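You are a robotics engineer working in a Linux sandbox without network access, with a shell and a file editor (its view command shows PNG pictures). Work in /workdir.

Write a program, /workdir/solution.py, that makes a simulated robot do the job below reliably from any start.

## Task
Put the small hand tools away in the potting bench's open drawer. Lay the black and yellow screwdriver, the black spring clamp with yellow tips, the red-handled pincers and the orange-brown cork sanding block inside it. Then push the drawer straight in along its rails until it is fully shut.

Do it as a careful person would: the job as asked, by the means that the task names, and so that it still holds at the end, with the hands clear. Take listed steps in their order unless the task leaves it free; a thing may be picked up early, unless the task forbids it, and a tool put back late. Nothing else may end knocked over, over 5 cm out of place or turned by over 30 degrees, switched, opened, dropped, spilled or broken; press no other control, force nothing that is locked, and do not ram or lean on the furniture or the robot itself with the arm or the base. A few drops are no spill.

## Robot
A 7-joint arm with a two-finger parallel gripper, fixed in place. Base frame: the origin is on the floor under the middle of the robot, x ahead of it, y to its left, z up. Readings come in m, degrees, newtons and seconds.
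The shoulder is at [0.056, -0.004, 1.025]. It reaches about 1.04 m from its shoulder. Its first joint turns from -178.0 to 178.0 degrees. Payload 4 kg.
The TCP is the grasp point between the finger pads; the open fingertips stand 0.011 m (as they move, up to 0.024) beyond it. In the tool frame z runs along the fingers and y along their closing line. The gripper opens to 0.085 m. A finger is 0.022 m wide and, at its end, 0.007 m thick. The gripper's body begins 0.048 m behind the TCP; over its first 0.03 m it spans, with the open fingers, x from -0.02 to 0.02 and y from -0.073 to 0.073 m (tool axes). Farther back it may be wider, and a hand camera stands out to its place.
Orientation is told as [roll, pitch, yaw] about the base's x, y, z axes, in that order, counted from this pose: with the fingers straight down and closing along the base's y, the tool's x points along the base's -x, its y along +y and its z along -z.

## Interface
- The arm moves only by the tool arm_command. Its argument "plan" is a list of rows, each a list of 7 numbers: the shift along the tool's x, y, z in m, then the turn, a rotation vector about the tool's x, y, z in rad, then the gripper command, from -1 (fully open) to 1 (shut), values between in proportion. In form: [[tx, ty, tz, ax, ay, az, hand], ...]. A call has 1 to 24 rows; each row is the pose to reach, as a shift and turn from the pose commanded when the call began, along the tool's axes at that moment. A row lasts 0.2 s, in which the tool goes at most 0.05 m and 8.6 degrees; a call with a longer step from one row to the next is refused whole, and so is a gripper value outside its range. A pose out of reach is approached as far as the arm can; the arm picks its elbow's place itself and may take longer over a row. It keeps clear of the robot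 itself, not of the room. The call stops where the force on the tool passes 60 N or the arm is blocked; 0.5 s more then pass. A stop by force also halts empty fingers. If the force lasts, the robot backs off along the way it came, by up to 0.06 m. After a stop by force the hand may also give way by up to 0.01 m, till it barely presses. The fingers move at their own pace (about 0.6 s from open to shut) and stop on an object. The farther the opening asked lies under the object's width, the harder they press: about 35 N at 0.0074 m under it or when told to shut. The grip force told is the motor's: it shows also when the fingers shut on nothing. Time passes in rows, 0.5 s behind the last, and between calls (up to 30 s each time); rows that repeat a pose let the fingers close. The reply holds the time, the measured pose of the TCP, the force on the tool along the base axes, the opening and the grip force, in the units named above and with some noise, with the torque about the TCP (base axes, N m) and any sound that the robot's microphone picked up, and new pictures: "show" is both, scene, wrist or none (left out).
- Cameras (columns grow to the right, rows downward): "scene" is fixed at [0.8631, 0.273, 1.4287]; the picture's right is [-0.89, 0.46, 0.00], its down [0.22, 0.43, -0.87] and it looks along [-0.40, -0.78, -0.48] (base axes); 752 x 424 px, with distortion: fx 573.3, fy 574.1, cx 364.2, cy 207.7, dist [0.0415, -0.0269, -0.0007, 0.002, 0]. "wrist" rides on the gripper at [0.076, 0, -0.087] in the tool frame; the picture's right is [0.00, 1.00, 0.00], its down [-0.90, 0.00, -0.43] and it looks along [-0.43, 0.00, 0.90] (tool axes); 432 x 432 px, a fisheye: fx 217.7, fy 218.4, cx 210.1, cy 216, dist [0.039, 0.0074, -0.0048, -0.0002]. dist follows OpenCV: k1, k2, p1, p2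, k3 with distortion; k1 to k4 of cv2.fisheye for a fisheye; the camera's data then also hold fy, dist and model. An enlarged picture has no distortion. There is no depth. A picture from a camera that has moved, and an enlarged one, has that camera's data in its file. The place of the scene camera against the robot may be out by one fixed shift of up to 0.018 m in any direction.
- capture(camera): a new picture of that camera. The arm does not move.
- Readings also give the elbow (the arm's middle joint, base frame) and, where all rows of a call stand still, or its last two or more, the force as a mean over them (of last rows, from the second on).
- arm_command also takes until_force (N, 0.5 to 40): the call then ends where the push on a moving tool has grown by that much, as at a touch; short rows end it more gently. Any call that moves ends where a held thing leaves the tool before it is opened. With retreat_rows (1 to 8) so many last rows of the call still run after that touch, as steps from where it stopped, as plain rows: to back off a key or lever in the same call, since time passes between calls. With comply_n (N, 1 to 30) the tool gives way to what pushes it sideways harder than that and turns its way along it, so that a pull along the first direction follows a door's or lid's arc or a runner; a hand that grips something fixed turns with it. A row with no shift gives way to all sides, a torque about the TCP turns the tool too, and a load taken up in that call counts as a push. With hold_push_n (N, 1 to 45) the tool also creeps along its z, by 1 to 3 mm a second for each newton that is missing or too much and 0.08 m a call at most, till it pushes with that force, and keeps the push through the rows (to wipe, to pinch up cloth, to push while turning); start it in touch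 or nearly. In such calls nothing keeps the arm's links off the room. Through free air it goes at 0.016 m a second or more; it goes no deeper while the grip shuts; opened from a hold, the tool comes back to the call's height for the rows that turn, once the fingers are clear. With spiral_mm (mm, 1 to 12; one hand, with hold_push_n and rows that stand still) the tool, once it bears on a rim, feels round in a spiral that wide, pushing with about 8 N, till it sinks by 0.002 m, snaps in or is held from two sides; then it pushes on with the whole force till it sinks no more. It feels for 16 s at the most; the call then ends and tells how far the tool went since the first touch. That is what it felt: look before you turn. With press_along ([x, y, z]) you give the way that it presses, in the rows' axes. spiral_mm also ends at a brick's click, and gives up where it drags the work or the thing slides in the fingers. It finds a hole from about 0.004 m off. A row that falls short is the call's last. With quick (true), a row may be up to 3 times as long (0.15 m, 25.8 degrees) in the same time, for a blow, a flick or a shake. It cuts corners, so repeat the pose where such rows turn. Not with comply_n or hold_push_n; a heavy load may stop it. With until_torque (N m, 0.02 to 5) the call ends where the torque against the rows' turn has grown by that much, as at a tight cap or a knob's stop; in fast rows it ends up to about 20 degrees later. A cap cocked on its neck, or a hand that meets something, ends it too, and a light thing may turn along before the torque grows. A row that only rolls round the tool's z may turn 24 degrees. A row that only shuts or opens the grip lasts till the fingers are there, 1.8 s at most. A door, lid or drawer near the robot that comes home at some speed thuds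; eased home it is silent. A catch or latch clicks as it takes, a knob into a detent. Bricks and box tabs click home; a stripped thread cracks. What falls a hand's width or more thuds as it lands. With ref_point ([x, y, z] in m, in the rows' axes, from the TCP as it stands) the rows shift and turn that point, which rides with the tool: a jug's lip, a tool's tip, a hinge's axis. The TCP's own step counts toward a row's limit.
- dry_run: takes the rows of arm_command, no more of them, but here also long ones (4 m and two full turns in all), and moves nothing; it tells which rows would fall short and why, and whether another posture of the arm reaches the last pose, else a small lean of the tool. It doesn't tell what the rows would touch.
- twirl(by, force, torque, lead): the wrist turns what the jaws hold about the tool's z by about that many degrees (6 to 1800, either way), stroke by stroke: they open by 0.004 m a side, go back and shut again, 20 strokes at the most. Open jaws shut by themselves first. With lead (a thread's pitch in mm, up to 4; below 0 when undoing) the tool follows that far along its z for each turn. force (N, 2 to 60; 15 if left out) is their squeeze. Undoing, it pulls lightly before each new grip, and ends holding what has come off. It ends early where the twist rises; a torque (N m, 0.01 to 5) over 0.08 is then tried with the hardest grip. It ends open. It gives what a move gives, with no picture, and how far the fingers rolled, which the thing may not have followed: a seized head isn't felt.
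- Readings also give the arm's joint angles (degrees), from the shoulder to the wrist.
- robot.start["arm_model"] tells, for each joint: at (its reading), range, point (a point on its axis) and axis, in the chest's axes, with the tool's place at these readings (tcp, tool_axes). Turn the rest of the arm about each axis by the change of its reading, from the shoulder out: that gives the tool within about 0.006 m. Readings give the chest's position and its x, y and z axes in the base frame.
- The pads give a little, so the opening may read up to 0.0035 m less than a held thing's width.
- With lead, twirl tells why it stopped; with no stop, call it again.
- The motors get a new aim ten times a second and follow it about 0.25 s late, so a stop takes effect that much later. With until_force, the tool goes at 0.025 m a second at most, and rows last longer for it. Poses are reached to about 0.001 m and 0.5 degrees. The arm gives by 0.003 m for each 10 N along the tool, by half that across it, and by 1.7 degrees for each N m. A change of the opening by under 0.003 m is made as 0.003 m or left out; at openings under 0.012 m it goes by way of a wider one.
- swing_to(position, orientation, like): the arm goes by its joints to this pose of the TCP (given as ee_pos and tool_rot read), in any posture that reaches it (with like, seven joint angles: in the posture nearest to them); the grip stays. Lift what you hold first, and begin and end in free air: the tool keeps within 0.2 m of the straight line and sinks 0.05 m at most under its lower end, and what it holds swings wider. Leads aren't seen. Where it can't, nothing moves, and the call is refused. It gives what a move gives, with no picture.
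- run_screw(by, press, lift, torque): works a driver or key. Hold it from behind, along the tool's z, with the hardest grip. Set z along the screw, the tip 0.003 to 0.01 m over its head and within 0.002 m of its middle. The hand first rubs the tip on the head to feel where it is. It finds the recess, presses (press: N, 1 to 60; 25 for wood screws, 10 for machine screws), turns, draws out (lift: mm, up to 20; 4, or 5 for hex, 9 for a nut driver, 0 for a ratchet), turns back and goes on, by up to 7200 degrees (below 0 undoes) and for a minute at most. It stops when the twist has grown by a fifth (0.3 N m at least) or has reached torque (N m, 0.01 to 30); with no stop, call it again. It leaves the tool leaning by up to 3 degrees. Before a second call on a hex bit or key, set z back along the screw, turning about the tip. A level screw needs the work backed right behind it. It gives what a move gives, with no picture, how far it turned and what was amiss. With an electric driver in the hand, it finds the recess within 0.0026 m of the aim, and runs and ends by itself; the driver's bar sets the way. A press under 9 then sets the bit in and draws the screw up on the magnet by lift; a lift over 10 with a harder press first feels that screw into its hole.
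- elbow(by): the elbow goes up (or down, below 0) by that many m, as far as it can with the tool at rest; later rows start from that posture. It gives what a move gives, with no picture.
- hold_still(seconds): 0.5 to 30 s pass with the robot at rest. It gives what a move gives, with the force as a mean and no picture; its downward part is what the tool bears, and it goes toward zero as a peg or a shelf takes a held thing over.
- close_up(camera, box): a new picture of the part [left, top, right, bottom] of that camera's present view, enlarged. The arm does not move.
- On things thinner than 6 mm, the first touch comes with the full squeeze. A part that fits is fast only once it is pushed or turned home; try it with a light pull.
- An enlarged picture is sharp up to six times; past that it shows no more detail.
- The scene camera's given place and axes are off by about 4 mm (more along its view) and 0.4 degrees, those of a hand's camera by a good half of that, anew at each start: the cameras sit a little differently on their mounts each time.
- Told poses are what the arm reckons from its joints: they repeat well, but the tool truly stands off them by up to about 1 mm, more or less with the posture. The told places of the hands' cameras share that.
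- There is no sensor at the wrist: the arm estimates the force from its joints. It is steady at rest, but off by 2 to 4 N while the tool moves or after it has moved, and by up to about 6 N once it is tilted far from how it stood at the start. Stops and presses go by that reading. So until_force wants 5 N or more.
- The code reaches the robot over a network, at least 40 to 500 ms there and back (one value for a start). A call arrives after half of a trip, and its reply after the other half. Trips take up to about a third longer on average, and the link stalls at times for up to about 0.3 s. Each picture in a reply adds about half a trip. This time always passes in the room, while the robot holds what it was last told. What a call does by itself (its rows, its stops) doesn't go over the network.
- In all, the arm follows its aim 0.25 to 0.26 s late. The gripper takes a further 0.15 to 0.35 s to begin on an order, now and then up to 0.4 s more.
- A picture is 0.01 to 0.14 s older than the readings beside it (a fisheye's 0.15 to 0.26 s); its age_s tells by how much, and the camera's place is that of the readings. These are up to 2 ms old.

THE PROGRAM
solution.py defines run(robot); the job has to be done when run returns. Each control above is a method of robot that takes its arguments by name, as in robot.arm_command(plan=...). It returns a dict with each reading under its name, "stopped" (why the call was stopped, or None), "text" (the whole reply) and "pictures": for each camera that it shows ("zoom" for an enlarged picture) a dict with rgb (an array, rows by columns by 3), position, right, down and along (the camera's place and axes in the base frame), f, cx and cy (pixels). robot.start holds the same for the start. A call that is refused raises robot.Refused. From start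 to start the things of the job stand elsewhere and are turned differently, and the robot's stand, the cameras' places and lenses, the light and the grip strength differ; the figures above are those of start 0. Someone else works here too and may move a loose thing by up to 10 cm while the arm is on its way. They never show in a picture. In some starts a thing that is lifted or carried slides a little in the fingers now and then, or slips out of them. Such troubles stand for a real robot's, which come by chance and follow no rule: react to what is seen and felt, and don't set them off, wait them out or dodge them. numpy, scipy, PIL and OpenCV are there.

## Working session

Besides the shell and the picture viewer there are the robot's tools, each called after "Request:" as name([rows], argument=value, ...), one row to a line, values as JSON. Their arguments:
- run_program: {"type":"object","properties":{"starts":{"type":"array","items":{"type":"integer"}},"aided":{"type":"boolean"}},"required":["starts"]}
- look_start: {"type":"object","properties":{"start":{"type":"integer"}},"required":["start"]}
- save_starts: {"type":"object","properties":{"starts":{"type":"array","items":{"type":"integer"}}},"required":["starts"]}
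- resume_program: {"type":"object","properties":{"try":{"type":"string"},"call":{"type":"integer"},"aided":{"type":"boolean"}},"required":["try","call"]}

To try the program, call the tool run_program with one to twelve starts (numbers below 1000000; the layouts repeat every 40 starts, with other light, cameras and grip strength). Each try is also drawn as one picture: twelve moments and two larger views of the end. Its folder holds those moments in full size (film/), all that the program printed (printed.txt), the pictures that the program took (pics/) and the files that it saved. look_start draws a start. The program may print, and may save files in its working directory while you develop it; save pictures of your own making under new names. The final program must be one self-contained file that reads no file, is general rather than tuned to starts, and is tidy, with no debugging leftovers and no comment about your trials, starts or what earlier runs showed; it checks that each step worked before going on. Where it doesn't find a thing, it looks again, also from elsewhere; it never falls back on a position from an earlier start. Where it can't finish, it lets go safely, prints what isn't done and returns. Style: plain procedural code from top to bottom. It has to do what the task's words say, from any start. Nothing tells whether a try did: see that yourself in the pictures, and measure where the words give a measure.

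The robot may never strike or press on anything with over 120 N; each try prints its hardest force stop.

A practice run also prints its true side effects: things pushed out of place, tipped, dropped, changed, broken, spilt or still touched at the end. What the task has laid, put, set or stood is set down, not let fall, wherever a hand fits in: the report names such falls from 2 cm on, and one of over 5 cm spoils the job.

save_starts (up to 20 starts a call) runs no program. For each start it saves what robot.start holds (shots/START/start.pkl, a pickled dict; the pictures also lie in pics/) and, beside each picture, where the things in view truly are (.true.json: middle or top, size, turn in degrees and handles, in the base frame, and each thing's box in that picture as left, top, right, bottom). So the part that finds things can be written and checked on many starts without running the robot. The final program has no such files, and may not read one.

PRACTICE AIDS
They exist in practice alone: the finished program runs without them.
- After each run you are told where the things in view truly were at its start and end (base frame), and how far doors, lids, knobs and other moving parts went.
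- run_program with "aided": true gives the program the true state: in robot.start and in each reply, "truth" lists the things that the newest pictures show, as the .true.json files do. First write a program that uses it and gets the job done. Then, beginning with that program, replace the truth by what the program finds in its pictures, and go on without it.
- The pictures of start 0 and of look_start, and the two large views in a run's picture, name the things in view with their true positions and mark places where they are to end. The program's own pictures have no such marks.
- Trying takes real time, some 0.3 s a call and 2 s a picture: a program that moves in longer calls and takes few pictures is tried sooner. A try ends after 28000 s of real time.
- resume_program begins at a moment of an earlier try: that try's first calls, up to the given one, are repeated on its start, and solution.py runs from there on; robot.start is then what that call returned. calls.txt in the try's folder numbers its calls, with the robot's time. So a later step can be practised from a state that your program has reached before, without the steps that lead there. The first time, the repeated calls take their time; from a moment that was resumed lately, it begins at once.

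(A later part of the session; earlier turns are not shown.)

View /workdir/tmp/a.png

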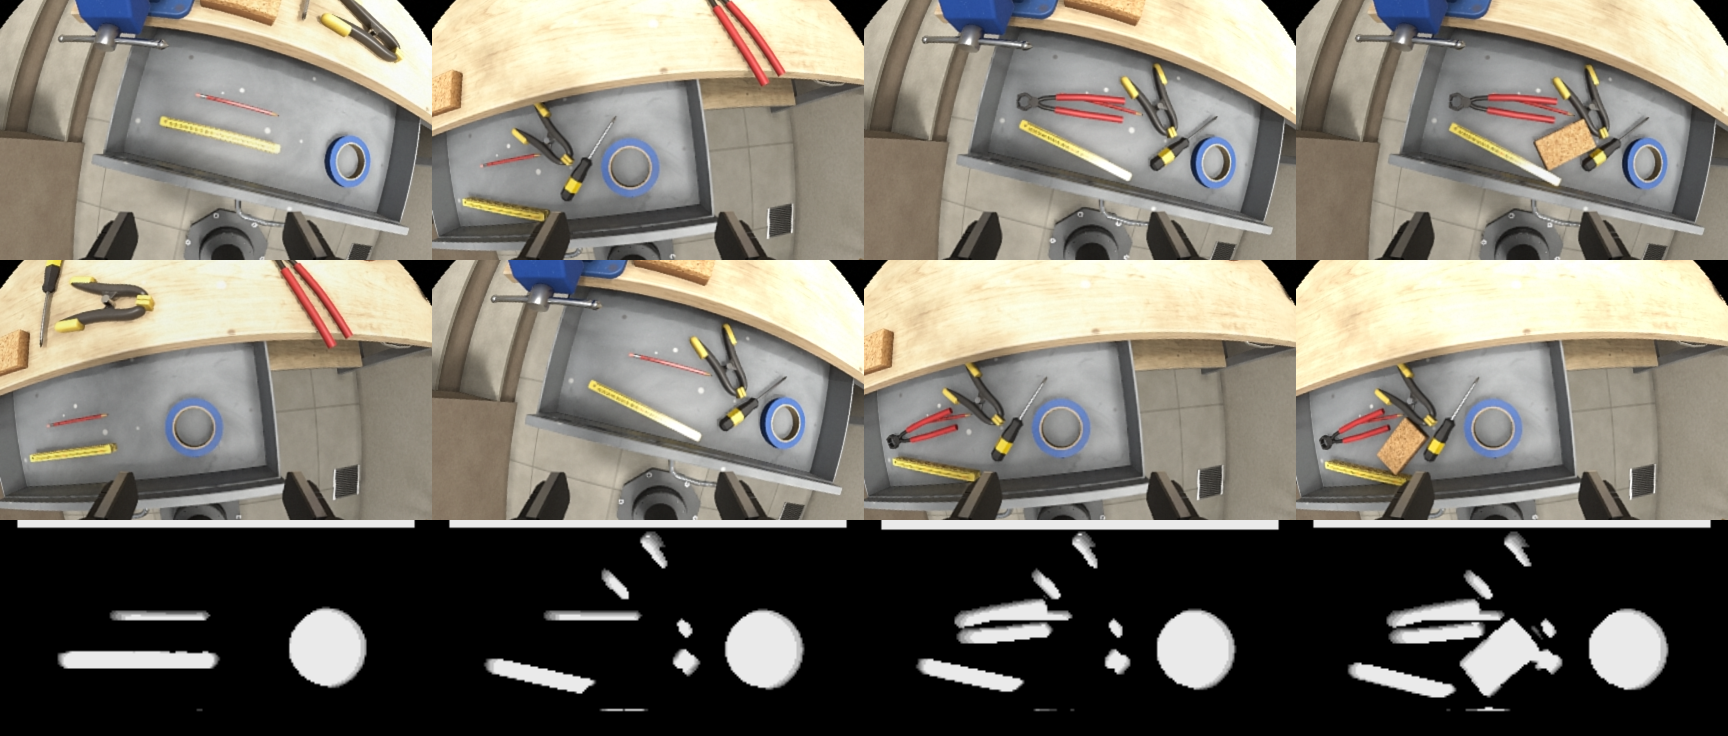

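```bash
cd /workdir && wc -l src/*.py && cat src/a_head.py src/d_see.py
```

```text
  182 src/a_head.py
  190 src/b_shapes.py
   87 src/c_bench.py
  198 src/d_see.py
  303 src/e_plan.py
  152 src/f_move.py
  366 src/g_steps.py
 1478 total
"""Put four hand tools into the potting bench's open drawer and push the drawer shut.

Once the bench is found, all geometry is in the bench frame: the origin lies under the middle of
the open drawer, x runs along the bench to the right, y along the rails into the bench, z up.
Lengths are in metres and angles in radians, unless a name says otherwise.
"""
import functools
import itertools
from types import SimpleNamespace as Record

import cv2
import numpy as np
from scipy import ndimage, optimize
from scipy.spatial.transform import Rotation

# ---------------------------------------------------------------- sizes of things

TOP_Z, UNDER_Z, EDGE_Y = 0.88, 0.849, 0.017         # worktop: face, underside, front edge
FLOOR_Z, RIM_Z, HALF_WIDTH = 0.727, 0.808, 0.309    # drawer: floor, top of its sides, inside
PANEL_Y, PANEL_Z, FRONT_Y = (-0.226, -0.208), 0.835, -0.202   # its front panel and inner wall
HANDLE_Y, HANDLE_Z = -0.273, 0.778                  # the face of its handle
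RECESS = 0.057                                      # the shut panel lies this far behind the edge

# Boxes as (x0, x1, y0, y1, top).
DRAWER_WALLS = [(-0.33, 0.33, PANEL_Y[0], FRONT_Y, PANEL_Z), (-0.07, 0.07, HANDLE_Y, FRONT_Y, 0.785),
                (-0.33, -HALF_WIDTH, FRONT_Y, 0.2, RIM_Z), (HALF_WIDTH, 0.33, FRONT_Y, 0.2, RIM_Z)]
WORKTOP = (-0.43, 1.2, EDGE_Y, 0.62, TOP_Z)
VICE = [(-0.375, -0.207, 0.02, 0.155, 0.895), (-0.335, -0.247, 0.02, 0.15, 0.96),
        (-0.333, -0.249, -0.035, 0.09, 1.022), (-0.356, -0.226, 0.012, 0.075, 1.022),
        (-0.375, -0.207, -0.066, -0.044, 0.94)]

# A tool lies along its own x, with its weight at x = `balance`. Its strokes are (colour, half width,
# half height, centre line) and are mirrored in y. It counts as seen from a match of `least_score`
# on, and looks the same `symmetry` times in a full turn. It may be laid down rolled about its long
# axis by one of `lay_roll_deg`.
Tool = functools.partial(Record, symmetry=1, hinge=0.0, drag_by=None)

# A part is gripped across, with the pads' rear edge at one of `stations`, the fingertips aimed
# `tip_gap` over the ground and the hand rolled by one of `roll_deg`. A wedge touches that edge alone.
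Part = functools.partial(Record, wedge=False)

TOOLS = {
    "screwdriver": Tool(
        height=0.026, balance=-0.04, least_score=0.6, lay_roll_deg=(0, 12, 24),
        lift_by=Part(width=0.028, stations=(-0.064, -0.078, -0.091), tip_gap=0.002, roll_deg=(0, 10, 20, 30)),
        strokes=[("steel", 0.003, 0.003, [(-0.002, 0), (0.1, 0)]),
                 ("dark", 0.0103, 0.0095, [(-0.03, 0), (-0.002, 0)]),
                 ("dark", 0.0127, 0.0115, [(-0.047, 0), (-0.03, 0)]),
                 ("yellow", 0.0138, 0.0125, [(-0.074, 0), (-0.047, 0)]),
                 ("dark", 0.0127, 0.011, [(-0.097, 0), (-0.074, 0)])]),
    "spring clamp": Tool(
        height=0.025, balance=0.003, least_score=0.38, lay_roll_deg=(0, 7, 13),
        lift_by=Part(width=0.056, stations=(0.015,), tip_gap=0.002, roll_deg=(0, 4, 8)),
        strokes=[("steel", 0.007, 0.008, [(0.005, 0), (0.005, 0.015)]),
                 ("dark", 0.0065, 0.0115, [(0.065, 0.009), (0.054, 0.016), (0.04, 0.019),
                                           (0.015, 0.0205), (-0.02, 0.025), (-0.06, 0.035)]),
                 ("yellow", 0.0055, 0.0095, [(-0.032, 0.037), (-0.076, 0.041)]),
                 ("yellow", 0.007, 0.0105, [(0.057, 0), (0.075, 0)])]),
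    "pincers": Tool(
        height=0.014, balance=-0.005, least_score=0.52, lay_roll_deg=(0, 9, 18), hinge=0.0735,
        lift_by=Part(width=0.045, stations=(-0.01,), tip_gap=-0.002, roll_deg=(0, 2, 5), wedge=True),
        drag_by=Part(width=0.022, stations=(0.058,), tip_gap=0.0, roll_deg=(0, 5, 10)),
        strokes=[("dark", 0.004, 0.005, [(0.025, 0.0125), (0.048, 0.0095), (0.063, 0.002)]),
                 ("dark", 0.0095, 0.007, [(0.062, 0), (0.081, 0)]),
                 ("dark", 0.004, 0.007, [(0.079, 0.007), (0.091, 0.0145), (0.103, 0.009), (0.104, 0)]),
                 ("red", 0.0062, 0.0065, [(0.025, 0.0125), (-0.03, 0.017), (-0.107, 0.02)])]),
    "sanding block": Tool(
        height=0.03, balance=0.0, least_score=0.64, lay_roll_deg=(0, 8, 16), symmetry=2,
        lift_by=Part(width=0.062, stations=(-0.012, -0.027, 0.003, -0.042, 0.018), tip_gap=0.004, roll_deg=(0, 5, 10)),
        strokes=[("cork", 0.031, 0.015, [(-0.055, 0), (0.055, 0)])]),
}

SHOULDER = np.array([0.058, 0.0, 1.025])            # in the base frame
UPPER_ARM, FOREARM, HAND_LENGTH = 0.421, 0.3145, 0.3095
MAX_OPENING, RELEASE_PLAY = 0.085, 0.007
MAX_STRETCH = 0.731                                 # shoulder to wrist
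MAP_AREA, MAP_CELL, GAP_UNIT = (-0.54, 0.9, -0.45, 0.63), 0.003, 0.00025
DRAWER_AREA = (-0.33, 0.33, -0.23, 0.11)
UP = np.array([0.0, 0.0, 1.0])


# ---------------------------------------------------------------- geometry

def wrap(angle):
    return (angle + np.pi) % (2 * np.pi) - np.pi


def turn(axis, angle):
    """Rotation matrix about the x, y or z axis."""
    i, j = {"x": (1, 2), "y": (2, 0), "z": (0, 1)}[axis]
    matrix = np.eye(3)
    matrix[i, i] = matrix[j, j] = np.cos(angle)
    matrix[j, i], matrix[i, j] = np.sin(angle), -np.sin(angle)
    return matrix


def placed(points, pose, z=0.0):
    """Points of a thing that stands at pose (x, y, yaw) on the level z."""
    return np.asarray(points) @ turn("z", pose[2]).T + [pose[0], pose[1], z]


def along_line(corners, spacing):
    """Points along a polyline, no farther apart than spacing."""
    corners = np.asarray(corners, float)
    parts = [np.linspace(a, b, int(np.linalg.norm(b - a) / spacing) + 1, endpoint=False)
             for a, b in zip(corners, corners[1:])]
    return np.vstack(parts + [corners[-1:]])


def level_grid(area, z, cell):
    """The points of a level sheet over area (x0, x1, y0, y1); rows run along y, columns along x."""
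    x, y = np.meshgrid(np.arange(area[0], area[1], cell), np.arange(area[2], area[3], cell))
    return np.dstack([x, y, np.full(x.shape, z)])


def fill_hull(image, pixels, value):
    hull = cv2.convexHull(np.round(np.asarray(pixels) * 16).astype(np.int32))
    cv2.fillConvexPoly(image, hull, value, cv2.LINE_8, 4)


def ramp(value, low, high):
    return np.clip((value - low) / (high - low), 0, 1)


def climb(score, guess, steps):
    """The nearby maximum of score, and its value."""
    steps = np.asarray(steps, float)
    simplex = np.vstack([np.zeros(len(steps)), np.eye(len(steps))])
    best = optimize.minimize(lambda d: -score(guess + d * steps), simplex[0], method="Nelder-Mead",
                             options={"initial_simplex": simplex, "xatol": 0.03, "fatol": 1e-3})
    return guess + best.x * steps, -best.fun


# ---------------------------------------------------------------- pictures

def in_frame(picture, frame):
    """The picture with its camera told in the frame (x, y, yaw)."""
    axes = turn("z", frame[2])
    moved = {key: np.asarray(picture[key]) @ axes for key in ("right", "down", "along")}
    moved["position"] = (np.asarray(picture["position"]) - [frame[0], frame[1], 0]) @ axes
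    return {**picture, **moved}


def project(picture, points):
    """Columns and rows at which points show, and whether they are in the field of view."""
    rays = points - picture["position"]
    x, y, z = rays @ picture["right"], rays @ picture["down"], rays @ picture["along"]
    k = picture.get("dist", np.zeros(5))
    radius = np.hypot(x, y) + 1e-9
    angle = np.arctan2(radius, z)
    if picture.get("model") == "fisheye":
        scale = angle * np.polyval([k[3], k[2], k[1], k[0], 1], angle ** 2) / radius
        x, y = x * scale, y * scale
    else:
        x, y = x / np.maximum(z, 0.01), y / np.maximum(z, 0.01)
        r2 = np.minimum(x * x + y * y, 2.0)
        scale = np.polyval([k[4], k[1], k[0], 1], r2)
        x, y = (x * scale + 2 * k[2] * x * y + k[3] * (r2 + 2 * x * x),
                y * scale + 2 * k[3] * x * y + k[2] * (r2 + 2 * y * y))
    column = picture["cx"] + picture["f"] * x
    row = picture["cy"] + picture.get("fy", picture["f"]) * y
    rows, columns = picture["rgb"].shape[:2]
    inside = (angle < 1.05) & (column > 1) & (column < columns - 2) & (row > 1) & (row < rows - 2)
    return column.astype(np.float32), row.astype(np.float32), inside


def sample(picture, points, layer="rgb"):
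    """The picture's values at a 2-D array of points, and where these are in view and not behind the hand."""
    column, row, seen = project(picture, points)
    if "hand" in picture:
        seen &= cv2.remap(picture["hand"], column, row, cv2.INTER_NEAREST) == 0
    values = cv2.remap(picture[layer], column, row, cv2.INTER_LINEAR, borderMode=cv2.BORDER_REPLICATE)
    return values.astype(np.float32), seen


def speckle_of(rgb):
    """How speckled a picture is round each pixel, as opposed to plain or striped: from 0 to 1."""
    grey = np.log(cv2.GaussianBlur(rgb[..., 1:].mean(2, np.float32), (0, 0), 0.7) + 60)
    speckle = cv2.medianBlur(np.sqrt(np.abs(cv2.cornerMinEigenVal(grey, 5))), 5)
    return ramp(speckle / float(np.clip(np.median(speckle[rgb.max(2) > 120]), 0.004, 0.008)), 1.7, 3.5)


# ---------------------------------------------------------------- seeing the tools

# For each colour: the contrast to its surroundings at which it begins to count, and its weight.
COLOURS = {"dark": (0.2, 1.0), "steel": (0.1, 0.2), "yellow": (0.07, 0.8), "red": (0.15, 1.5), "cork": (0.4, 1.0)}
PATCH_AREA, PATCH_CELL, SEARCH_CELL = (-0.14, 0.141, -0.08, 0.081), 0.00125, 0.004
SEARCH_AREAS = {TOP_Z: (-0.43, 0.72, -0.09, 0.5), FLOOR_Z: (-0.33, 0.33, -0.23, 0.14)}


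def tints(rgb):
    """How far green falls short of red, and blue of green."""
    red, green, blue = np.moveaxis(rgb, -1, 0) + 8
    return 1 - green / red, 1 - blue / green


def steepness(picture, points):
    """The sine of the angle at which the camera looks down on the points."""
    rays = picture["position"] - points
    return rays[..., 2] / np.linalg.norm(rays, axis=-1)


def in_sight(picture, points):
    """Whether the camera's view of these points in the drawer passes its walls and the worktop."""
    eye = picture["position"]
    slope = (eye - points)[..., :2] / (eye - points)[..., 2:]
    rim, panel, under, top = [points[..., :2] + slope * (z - points[..., 2:]) for z in (RIM_Z, PANEL_Z, UNDER_Z, TOP_Z)]
    return ((np.abs(rim[..., 0]) < HALF_WIDTH) & (panel[..., 1] > FRONT_Y)
            & (np.maximum(under, top)[..., 1] < EDGE_Y - 0.003))


def earthenware(rgb, cell):
    """Where a sheet of colours shows a broad stretch of terracotta."""
    redness, yellowness = tints(cv2.blur(rgb, (3, 3)))
    terracotta = ((redness > 0.34) & (yellowness > 0.17)).astype(np.uint8)
    thin = (cv2.distanceTransform(terracotta, cv2.DIST_L2, 5) * cell < 0.02).astype(np.uint8)
    return cv2.distanceTransform(thin, cv2.DIST_L2, 5) * cell < 0.023


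def cork_in(rgb, speckle, on_wood):
    """How much each point of a sheet looks like cork: speckled, and more golden than wood or clay but not yellow."""
    redness, yellowness = tints(cv2.blur(rgb, (3, 3)))
    gold = yellowness - 0.5 * redness
    wood = float(np.clip(np.median(np.append(gold[on_wood & (gold > 0.05)], 0)), 0.105, 0.16))
    cork = 0.9 * ramp(gold, wood + 0.012, wood + 0.07) + 0.55 * speckle * ramp(gold, 0.08, 0.14)
    return np.minimum(cork, 1) * ramp(gold, 0.45, 0.35) * ramp(yellowness - redness, -0.02, 0.02)


def view_of(picture, points):
    """How much each point of a sheet has of each colour, and where nothing known hides it."""
    rgb, seen = sample(picture, points)
    seen &= steepness(picture, points) > 0.37
    on_worktop = points[..., 2].mean() > RIM_Z
    seen &= ~earthenware(rgb, np.linalg.norm(points[0, 1] - points[0, 0])) if on_worktop else in_sight(picture, points)
    redness, yellowness = tints(rgb)
    darkness = -np.log(rgb.max(-1) + 60)
    return {"dark": darkness, "steel": darkness,
            "yellow": np.clip(yellowness - np.abs(redness), 0.05, 0.4),
            "red": np.clip(redness - np.abs(yellowness), 0, 0.45),
            "cork": cork_in(rgb, sample(picture, points, "speckle")[0], seen & on_worktop)}, seen


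def patch_at(picture, middle, axes):
    """The part of a picture round a tool's middle, laid out in the plane of the tool."""
    measures, seen = view_of(picture, level_grid(PATCH_AREA, 0, PATCH_CELL) @ axes.T + middle)
    return Record(measures=measures, seen=seen.astype(np.uint8), eye=(picture["position"] - middle) @ axes)


def silhouettes(name, corners, eye, cell):
    """For each colour of a tool, what it covers of a patch as the eye sees it, and a fringe round that."""
    shadows = eye[:2] + (corners[..., :2] - eye[:2]) * eye[2] / np.maximum(eye[2] - corners[..., 2:], 0.005)
    x0, x1, y0, y1 = PATCH_AREA
    labels = np.zeros((int((y1 - y0) / cell) + 1, int((x1 - x0) / cell) + 1), np.uint8)
    colours = tool_pieces(name)[0]
    for k in np.argsort(-np.linalg.norm(corners.mean(1) - eye, axis=1)):
        fill_hull(labels, (shadows[k] - (x0, y0)) / cell, colours.index(colours[k]) + 1)
    brush = np.ones((2 * round((0.016 if "cork" in colours else 0.007) / cell) + 1,) * 2, np.uint8)
    covers = {colour: (labels == colours.index(colour) + 1).astype(np.uint8) for colour in dict.fromkeys(colours)}
    return [(colour, cover, cv2.dilate(cover, brush) & (labels == 0)) for colour, cover in covers.items()]


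def match(name, patch, corners):
    """How clearly a tool with these corners stands out in the patch, and how much of it is in view."""
    total, shown, whole = 0.0, 0.0, 0.0
    for colour, cover, fringe in silhouettes(name, corners, patch.eye, PATCH_CELL):
        least, weight = COLOURS[colour]
        (inner, inner_spread), (outer, outer_spread) = [
            np.ravel(cv2.meanStdDev(patch.measures[colour], mask=mask & patch.seen)) for mask in (cover, fringe)]
        share = min(cv2.countNonZero(mask & patch.seen) / (cv2.countNonZero(mask) + 1) for mask in (cover, fringe))
        noise = 2 * (inner_spread ** 2 + outer_spread ** 2) + least ** 2
        total += weight * share * (inner - outer) / np.sqrt((inner - outer) ** 2 + noise)
        shown, whole = shown + weight * share, whole + weight
    return total / (0.9 * shown + 0.1 * whole), shown / whole


def fit_lying(name, picture, pose, ground):
    """The sighting of a tool that fits the picture best near this pose."""
    tool = TOOLS[name]
    middle = np.r_[pose[:2], ground + tool.height / 2]
    patch = patch_at(picture, middle, turn("z", pose[2]))

    def likeness(trial):
        return match(name, patch, placed(gaping(name, trial[3]), trial))

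    fit, steps = np.zeros(4), (0.004, 0.004, 0.06, 0.04)
    if likeness(fit)[1] > 0.3:
        fit[:3], score = climb(lambda trial: likeness([*trial, 0])[0], fit[:3], steps[:3])
        if tool.hinge:
            spread = max((fit + np.array([0, -tool.hinge * side, side, 1]) * gape for side in (-0.5, 0, 0.5)
                          for gape in np.arange(0.05, 0.65, 0.06)), key=likeness)
            if likeness(spread)[0] > score + 0.03:
                fit, _ = climb(lambda trial: likeness(trial)[0], spread, steps)
    score, shown = likeness(fit)
    return Record(pose=np.r_[placed(fit[:3], pose)[:2], pose[2] + fit[2]], ground=ground, gape=abs(fit[3]),
                  score=score, shown=shown, quality=score + 0.4 * (shown + steepness(picture, middle)))


def likely_poses(name, picture, ground, area):
    """The poses in this area of the worktop or the drawer at which the picture looks most like the tool."""
    points = level_grid(area, ground + TOOLS[name].height / 2, SEARCH_CELL)
    measures, seen = view_of(picture, points)
    if seen.sum() < 500:
        return []
    box = ndimage.find_objects(ndimage.binary_dilation(seen, iterations=5).astype(np.uint8))[0]
    measures = {colour: ((values - np.median(values[seen])) * seen)[box] for colour, values in measures.items()}
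    points = points[box]
    yaws = np.radians(np.arange(0, 360 / TOOLS[name].symmetry, 9))
    scores = np.ones((len(yaws), 1, 1), np.float32) * ((ground < TOP_Z) | (points[..., 1] > EDGE_Y - 0.02))
    for score, yaw in zip(scores, yaws):
        for colour, kernel in search_kernels(name, yaw):
            contrast = cv2.filter2D(measures[colour], -1, kernel, borderType=cv2.BORDER_CONSTANT)
            score *= np.tanh(np.maximum(contrast, 0) / (3 * COLOURS[colour][0]))
    poses = []
    while len(poses) < 5 and scores.max() > 0.03:
        k, row, column = np.unravel_index(scores.argmax(), scores.shape)
        poses.append(np.r_[points[row, column, :2], yaws[k]])
        near = np.linalg.norm(points - points[row, column], axis=2) < 0.04
        scores[(np.abs(wrap(yaws - yaws[k])) < 0.8)[:, None, None] & near] = 0
    return poses


@functools.cache
def search_kernels(name, yaw):
    """Filters that compare each main colour of a tool so turned with its fringe."""
    kernels = []
    for colour, cover, fringe in silhouettes(name, tool_pieces(name)[1], UP, SEARCH_CELL):
        if colour != "steel":
            kernel = np.pad(cover / cover.sum() - fringe / fringe.sum(), ((15, 15), (0, 0)))
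            kernels.append((colour, ndimage.rotate(kernel, -np.degrees(yaw), reshape=False, order=1).astype(np.float32)))
    return kernels


def has_moved(before, after):
    return np.linalg.norm(after.pose[:2] - before.pose[:2]) > 0.012 or abs(wrap(after.pose[2] - before.pose[2])) > 0.12


def find_tool(name, pictures, ground, known=None):
    """The clearest sighting of a tool on this ground, or None. With a known sighting, look near that."""
    tool = TOOLS[name]
    area = np.repeat(known.pose[:2], 2) + (-0.2, 0.2, -0.2, 0.2) if known else SEARCH_AREAS[ground]
    fits = [fit_lying(name, picture, pose, ground) for picture in pictures
            for pose in likely_poses(name, picture, ground, area) + ([known.pose] if known else [])]
    for fit in fits if known else ():
        fit.pose[2] = known.pose[2] + wrap((fit.pose[2] - known.pose[2]) * tool.symmetry) / tool.symmetry
    clear = [fit for fit in fits if fit.score > tool.least_score and fit.shown > 0.5]
    expected = [fit for fit in fits if fit.score > 0.8 * tool.least_score and fit.shown > 0.3
                and known and not has_moved(known, fit)]
    return max(clear + expected, key=lambda fit: fit.quality, default=None)


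# ---------------------------------------------------------------- seeing what is in the way

def drawer_contents(pictures):
    """A height map of the coloured things in the grey drawer. What no picture shows counts as taken."""
    floor = level_grid(MAP_AREA, FLOOR_Z, MAP_CELL)
    taken = (np.abs(floor[..., 0]) < HALF_WIDTH) & (floor[..., 1] > FRONT_Y) & (floor[..., 1] < -FRONT_Y)
    heights = np.zeros(taken.shape, np.float32)
    for height in np.arange(0.004, 0.04, 0.008):
        for picture in pictures:
            rgb, seen = sample(picture, floor + height * UP)
            seen &= in_sight(picture, floor + height * UP)
            if seen.any():
                rgb = cv2.blur(rgb + 20, (2, 2)) / np.median(rgb[seen] + 20, axis=0)
                coloured = ndimage.binary_opening(seen & (rgb.min(2) < 0.84 * rgb.max(2)), np.ones((2, 2)))
                taken &= ndimage.binary_fill_holes(ndimage.binary_dilation(coloured)) | ~seen
        heights[taken] = FLOOR_Z + height + 0.004
    return heights


def pots_in(pictures):
    """A height map of the clay pots on the worktop, which flare out above their feet."""
    top = level_grid(MAP_AREA, TOP_Z, MAP_CELL)
    views = [sample(picture, top) for picture in pictures]
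    clay = np.array([earthenware(rgb, MAP_CELL) for rgb, _ in views])
    seen = np.array([seen for _, seen in views])
    feet = (clay & seen).any(0) & (clay | ~seen).all(0) & (top[..., 1] > EDGE_Y)
    feet = ndimage.binary_opening(feet, iterations=7)
    return np.float32(TOP_Z + 0.145) * (cv2.distanceTransform(np.uint8(~feet), cv2.DIST_L2, 5) * MAP_CELL < 0.031)
```

```bash
cd /workdir && cat src/g_steps.py
```

```text
# ---------------------------------------------------------------- surveys

OVERLOOK = np.array([0.05, -0.15, 1.14])
DRAWER_VIEWS = [(0.2, -0.13, 1.06), (-0.12, -0.21, 1.06)]
BENCH_VIEWS = [(-0.07, 0.03, 1.1), (0.32, 0.0, 1.1)]
LOW_VIEWS = [(0.17, -0.17, 0.89), (-0.08, -0.17, 0.89)]
OTHER_VIEWS = [(0.13, 0.08, 1.08), (-0.2, 0.12, 1.12), (0.45, -0.03, 1.1)]


def set_frame(job, frame):
    job.frame, job.aim = frame, None
    job.shoulder = (SHOULDER - [frame[0], frame[1], 0]) @ turn("z", frame[2])


def refine_frame(job, shots):
    """Fit the camera's place and the bench frame to these shots. Tells whether the bench is really there."""
    job.camera_offset = camera_offset(shots)
    change, score = fit_bench([wrist_picture(job, shot) for shot in shots], np.zeros(3))
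    set_frame(job, job.frame + turn("z", job.frame[2]) @ change)
    return score > 0.33


def find_bench(job):
    """Find the bench with its open drawer, looking round if need be. Tells whether it was found."""
    start = job.robot.start
    shots = [wrist_shot(start, start)]
    for headings in ((), (), (-1.0, 0.0, 1.0), (2.0, -2.0)):
        set_frame(job, np.zeros(3))
        for heading in headings:
            outward = turn("z", heading)[:, 0]
            swing_to(job, SHOULDER + 0.4 * outward + 0.2 * UP, hand_axes(0.7 * outward[:2], heading))
            shots.append(look(job)["shot"])
        set_frame(job, guess_bench([start["pictures"]["scene"], *(wrist_picture(job, shot) for shot in shots)]))
        swing_to(job, OVERLOOK, viewing_axes(job, OVERLOOK))
        shots.append(look(job)["shot"])
        if refine_frame(job, shots[-1:]):
            return True
    return False


def map_drawer(job, pictures):
    """Note what lies in the drawer besides the tools."""
    stowed = with_tools(np.zeros_like(job.drawer), {name: job.sightings[name] for name in stowed_tools(job)})
    by_a_tool = ndimage.binary_dilation(stowed > 0, iterations=5)
    job.drawer = np.maximum(box_heights(DRAWER_WALLS), np.where(by_a_tool, job.drawer, drawer_contents(pictures)))


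def stowed_tools(job):
    return [name for name, lying in job.sightings.items() if lying.ground < TOP_Z]


def follow_tools(job, pictures, ground, wanted=None):
    """Find the tools known on this ground again. The wanted one is forgotten if it is no longer about."""
    for name, known in list(job.sightings.items()):
        found = known.ground == ground and find_tool(name, pictures, ground, known)
        if found and (name == wanted or found.quality > known.quality
                      or has_moved(known, found) and found.quality > known.quality - 0.15):
            job.sightings[name] = found
        elif name == wanted:
            del job.sightings[name]


def find_missing(job, pictures):
    """Search these pictures for the tools whose place is not known, then new ones from more and more places."""
    for places in ([], BENCH_VIEWS, DRAWER_VIEWS, OTHER_VIEWS, LOW_VIEWS):
        missing = [name for name in TOOLS if name not in job.sightings]
        if missing and places:
            pictures = look_from(job, places)
        for name in missing:
            finds = list(filter(None, (find_tool(name, pictures, ground) for ground in (TOP_Z, FLOOR_Z))))
            if finds:
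                job.sightings[name] = max(finds, key=lambda found: found.quality)


def survey(job):
    """Take stock of the drawer and the worktop."""
    shots = [picture["shot"] for picture in look_from(job, DRAWER_VIEWS) + look_from(job, BENCH_VIEWS)]
    refine_frame(job, shots)
    pictures = [wrist_picture(job, shot) for shot in shots]
    job.bench = np.maximum(job.bench, pots_in(pictures))
    map_drawer(job, pictures[:2])
    for name in TOOLS:
        if found := find_tool(name, pictures, TOP_Z):
            job.sightings[name] = found


# ---------------------------------------------------------------- handling the tools

def rise_clear(job):
    """Lift the hand straight up till it is well above the worktop."""
    position, axes = hand_pose(job)
    if position[2] < TOP_Z + 0.08:
        straight(job, drawn_in(job, np.r_[position[:2], TOP_Z + 0.09], axes), axes)


def look_again(job, name):
    """Draw the hand back from a tool and see where that lies now."""
    rise_clear(job)
    position, axes = hand_pose(job)
    job.opening = MAX_OPENING
    travel(job, position - 0.06 * axes[:, 2], axes)
    follow_tools(job, [look(job)], job.sightings[name].ground, name)


def rake_nearer(job, name, drag):
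    """Hook the fingers behind a far tool and slide it toward the robot."""
    before, hook = job.sightings[name], drag.grip
    job.opening = MAX_OPENING
    if not travel(job, hook.position + 0.08 * UP - 0.06 * hook.axes[:, 2], hook.axes):
        return
    follow_tools(job, [look(job)], TOP_Z, name)
    if name not in job.sightings or has_moved(before, job.sightings[name]):
        return
    position = hook.position + (job.sightings[name].pose - before.pose) * [1, 1, 0]
    job.opening = hook.opening
    if straight(job, position + 0.045 * UP, hook.axes) and straight(job, position, hook.axes, 0.005, until_force=8):
        straight(job, *hand_on(name, hook.hold, before.pose), 0.01, until_force=12)
        straight(job, *hand_on(name, hook.hold, drag.after.pose), 0.01, until_force=12)
        job.sightings[name] = drag.after
    look_again(job, name)


def is_holding(job, name):
    """Whether the tool is still between the shut fingers. If it has gone, that is reported once."""
    if job.reading["stopped"]:
        job.reading = job.robot.hold_still(seconds=1)
    if job.opening == 0 and job.reading["gripper_width"] < 0.003:
        print(f"The {name} slipped out of the fingers.")
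        job.opening = 0.02
    return job.opening == 0


def reach_round(job, name, grip):
    """Lower the open fingers round a tool, checking its place on the way. Gives the grip so reached, or None."""
    before = job.sightings[name]
    job.opening = MAX_OPENING
    if not travel(job, grip.position + 0.07 * UP - 0.04 * grip.axes[:, 2], grip.axes):
        return None
    for height in (TOOLS[name].height + 0.015, 0.0):
        follow_tools(job, [look(job)], before.ground, name)
        lying = job.sightings.get(name)
        if not lying or has_moved(before, lying):
            return None
        grip = make_grip(job, name, lying, free_room(heights_without(job, [name]), lying.ground), grip.part, grip.style)
        if not grip:
            return None
        job.opening = grip.opening
        goal = drawn_in(job, grip.position + grip.rise + between_pads(grip.axes) * height, grip.axes)
        straight(job, goal, grip.axes, 0.005, until_force=9)
        if np.linalg.norm(hand_pose(job)[0] - goal) > 0.004:
            straight(job, drawn_in(job, goal + 0.04 * between_pads(grip.axes), grip.axes), grip.axes, 0.015)
            return None
    return grip


def take_hold(job, name, planned):
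    """Shut the fingers on a lying tool. Gives the grip, or None if it is not as expected."""
    grip = reach_round(job, name, planned)
    if grip:
        if grip.rise[2] > 0.001:
            set_opening(job, grip.part.width + 0.004)
            straight(job, grip.position + 0.2 * grip.rise, grip.axes)
        set_opening(job, 0)
        if abs(job.reading["gripper_width"] - grip.part.width) < 0.008 and job.sightings[name].gape < 0.1:
            return grip
        let_go(job, name, grip.opening)
        look_again(job, name)
    job.failures.append((name, *planned.style[:2]))
    return None


def pick_up(job, name, grip):
    """Grip a tool and lift it. Gives the grip, or None; a tool that slides in the fingers is set down again."""
    grip = take_hold(job, name, grip)
    if not grip:
        return None
    width = job.reading["gripper_width"]
    straight(job, drawn_in(job, grip.position + 0.055 * UP, grip.axes), grip.axes, 0.012)
    if is_holding(job, name) and grip.part.wedge and job.reading["gripper_width"] < width - 0.0009:
        put_back(job, name, grip)
    if is_holding(job, name):
        return grip
    look_again(job, name)
    return None


def drag_nearer(job, name, drag):
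    """Grip a tool and slide it over the worktop to where it can be lifted well."""
    grip = take_hold(job, name, drag.grip)
    if grip:
        position, axes = hand_on(name, grip.hold, drag.after.pose)
        straight(job, grip.position + 0.003 * UP, grip.axes)
        straight(job, position + 0.003 * UP, axes, 0.01, until_force=12)
        let_go(job, name, grip.opening)
        job.sightings[name] = drag.after
        look_again(job, name)


def let_go(job, name, opening):
    """Open the fingers that far, or a little more than they are, and draw them up off the tool."""
    set_opening(job, max(job.reading["gripper_width"] + RELEASE_PLAY, opening))
    position, axes = aimed_pose(job)
    straight(job, drawn_in(job, position + between_pads(axes) * TOOLS[name].height, axes), axes, 0.01)


def load_points(name, grip):
    """Points on the underside of a held tool, in the hand's frame."""
    return (tool_footprint(name) - TOOLS[name].height / 2 * UP - grip.hold[0]) @ grip.hold[1]


def lay_down(job, name, berth):
    """Carry the held tool to its berth, lower it till it touches, and let go. Tells whether that worked."""
    entry = berth.position + [0, -berth.slide, SLIDE_HEIGHT]
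    if not travel(job, entry + (TOP_Z - berth.ground) * UP, berth.axes, load_points(name, berth.grip)):
        return False
    #LOOK
    if (is_holding(job, name) and straight(job, entry, berth.axes, 0.015, until_force=12)
            and straight(job, berth.position + SLIDE_HEIGHT * UP, berth.axes, 0.015, until_force=12)):
        #LOOK
        straight(job, berth.position + (FLOOR_Z - berth.ground - 0.002) * UP, berth.axes, 0.003, until_force=8)
        if hand_pose(job)[0][2] < berth.position[2] + 0.018:
            let_go(job, name, berth.grip.part.width + 0.004)
            return True
    if hand_pose(job)[0][2] < entry[2] + 0.01:
        straight(job, np.r_[hand_pose(job)[0][:2], entry[2]], berth.axes, 0.015, until_force=15)
        straight(job, entry, berth.axes, 0.015, until_force=15)
    return False


def put_back(job, name, grip):
    """Set the held tool down where it was picked up."""
    if np.linalg.norm(hand_pose(job)[0] - grip.position) > 0.07:
        travel(job, grip.position + 0.055 * UP, grip.axes, load_points(name, grip))
    straight(job, grip.position + grip.rise, grip.axes, 0.004, until_force=8)
    let_go(job, name, grip.opening)


def stow(job, name, berth, later):
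    """Take one tool into the drawer, to another berth if this one is blocked, and look at the outcome."""
    grip = pick_up(job, name, berth.grip)
    if not grip:
        return
    del job.sightings[name]
    #LOOK
    blocked = []
    while berth and not lay_down(job, name, berth):
        rise_clear(job)
        blocked.append(berth)
        berth = is_holding(job, name) and len(blocked) < 3 and choose_berth(job, name, [grip], later, blocked)
    if berth:
        job.laid.add(name)
        job.sightings[name] = presumed(berth.pose, FLOOR_Z)
    elif is_holding(job, name):
        put_back(job, name, grip)
    rise_clear(job)
    pictures = look_from(job, DRAWER_VIEWS)
    follow_tools(job, pictures, FLOOR_Z, name)
    if name not in job.sightings:
        find_missing(job, pictures + look_from(job, BENCH_VIEWS))
    if berth:
        job.sightings.setdefault(name, presumed(berth.pose, FLOOR_Z))
    map_drawer(job, pictures)


def stow_next(job, waiting):
    """Work on the first of the waiting tools that can be had. Gives its name, or None."""
    for name in filter(job.sightings.get, waiting):
        grips, drag = way_to_fetch(job, name, [])
        if drag:
            (drag_nearer if drag.grip.part else rake_nearer)(job, name, drag)
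            return name
        later = later_berths(job, name, waiting) if grips else []
        berth = grips and choose_berth(job, name, grips, later)
        if berth:
            stow(job, name, berth, later)
            return name
    return None


def waiting_tools(job, attempts):
    """The tools still to be laid, in their order; one that keeps failing waits for the others.

    A tool that has fallen into the drawer may be propped on something, so it is laid anew if it can be lifted out.
    """
    done = [name for name in stowed_tools(job) if name in job.laid or attempts.count(name) > 6
            or placed(tool_outline(name), job.sightings[name].pose)[:, 1].max() > EDGE_Y - 0.005]
    return sorted((name for name in TOOLS if name not in done), key=lambda name: attempts.count(name) // 5)


def stow_tools(job):
    """Put the tools into the drawer."""
    attempts = []
    while waiting_tools(job, attempts) and len(attempts) < 28 and attempts.count(None) < 3:
        if abs(job.reading["joint angles"][2]) > 35:
            travel(job, OVERLOOK, viewing_axes(job, OVERLOOK))
            swing_to(job, OVERLOOK, viewing_axes(job, OVERLOOK))
        find_missing(job, [])
        attempts.append(stow_next(job, waiting_tools(job, attempts)))
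        rise_clear(job)
        if attempts[-1] is None:
            job.sightings = {name: job.sightings[name] for name in stowed_tools(job)}


# ---------------------------------------------------------------- shutting the drawer

STROKE = EDGE_Y + RECESS - PANEL_Y[0]


def pushing_pose(travelled, lean):
    """The hand's pose with its fingertips against the handle of a drawer pushed in that far."""
    axes = hand_axes((0, lean), np.pi / 2)
    touch = np.array([0, HANDLE_Y + 0.005 + travelled, HANDLE_Z]) - 0.005 * axes[:, 0]
    return touch - axes @ [0.011, 0, tip_reach(0.02) - 0.012], axes


def is_home(job):
    return hand_pose(job)[0][1] > pushing_pose(STROKE - 0.006, 0.68)[0][1]


def push_on(job, pose, step, force):
    """Push to a pose or till the drawer is home. If it resists before, ease off and try once more."""
    for _ in range(2):
        if straight(job, *pose, step, until_force=force) or is_home(job):
            return True
        position, axes = hand_pose(job)
        straight(job, position - [0, 0.01, 0], axes)
    return False


def shut_drawer(job):
    """Push the drawer in by its handle, tipping the hand to pass under the worktop. Tells whether it is home."""
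    for lean in (0.1, 0.0, -0.1, -0.2, -0.3):
        position, axes = pushing_pose(-0.025, lean)
        if arm_strain(job, position, axes) < 99:
            break
    job.opening = 0.02
    shut = (travel(job, position + 0.17 * UP, axes) and straight(job, position, axes, until_force=12)
            and push_on(job, pushing_pose(0.1, 0.1), 0.01, 25)
            and push_on(job, pushing_pose(STROKE - 0.06, 0.68), 0.01, 25)
            and push_on(job, pushing_pose(STROKE + 0.015, 0.68), 0.004, 14))
    position, axes = hand_pose(job)
    straight(job, position - [0, 0.1 if position[1] > -0.1 else 0.01, 0], axes)
    rise_clear(job)
    return shut


def do_job(job):
    """Do the whole job. Gives what is not done, or None."""
    if not find_bench(job):
        return "the bench with its open drawer was not found, so nothing was put away"
    survey(job)
    stow_tools(job)
    left_out = [name for name in TOOLS if name not in stowed_tools(job)]
    if left_out:
        return f"the drawer is still open and lacks the {', the '.join(left_out)}"
    return None if shut_drawer(job) else "the tools are in the drawer, but it is not fully shut"


def run(robot):
    job = Record(robot=robot, reading=robot.start, opening=MAX_OPENING, camera_offset=np.zeros(3),
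                 drawer=box_heights(DRAWER_WALLS), bench=box_heights([WORKTOP, *VICE]),
                 sightings={}, failures=[], laid=set())
    undone = do_job(job)
    print(f"Not done: {undone}." if undone else "The four tools are in the drawer and it is shut.")
```

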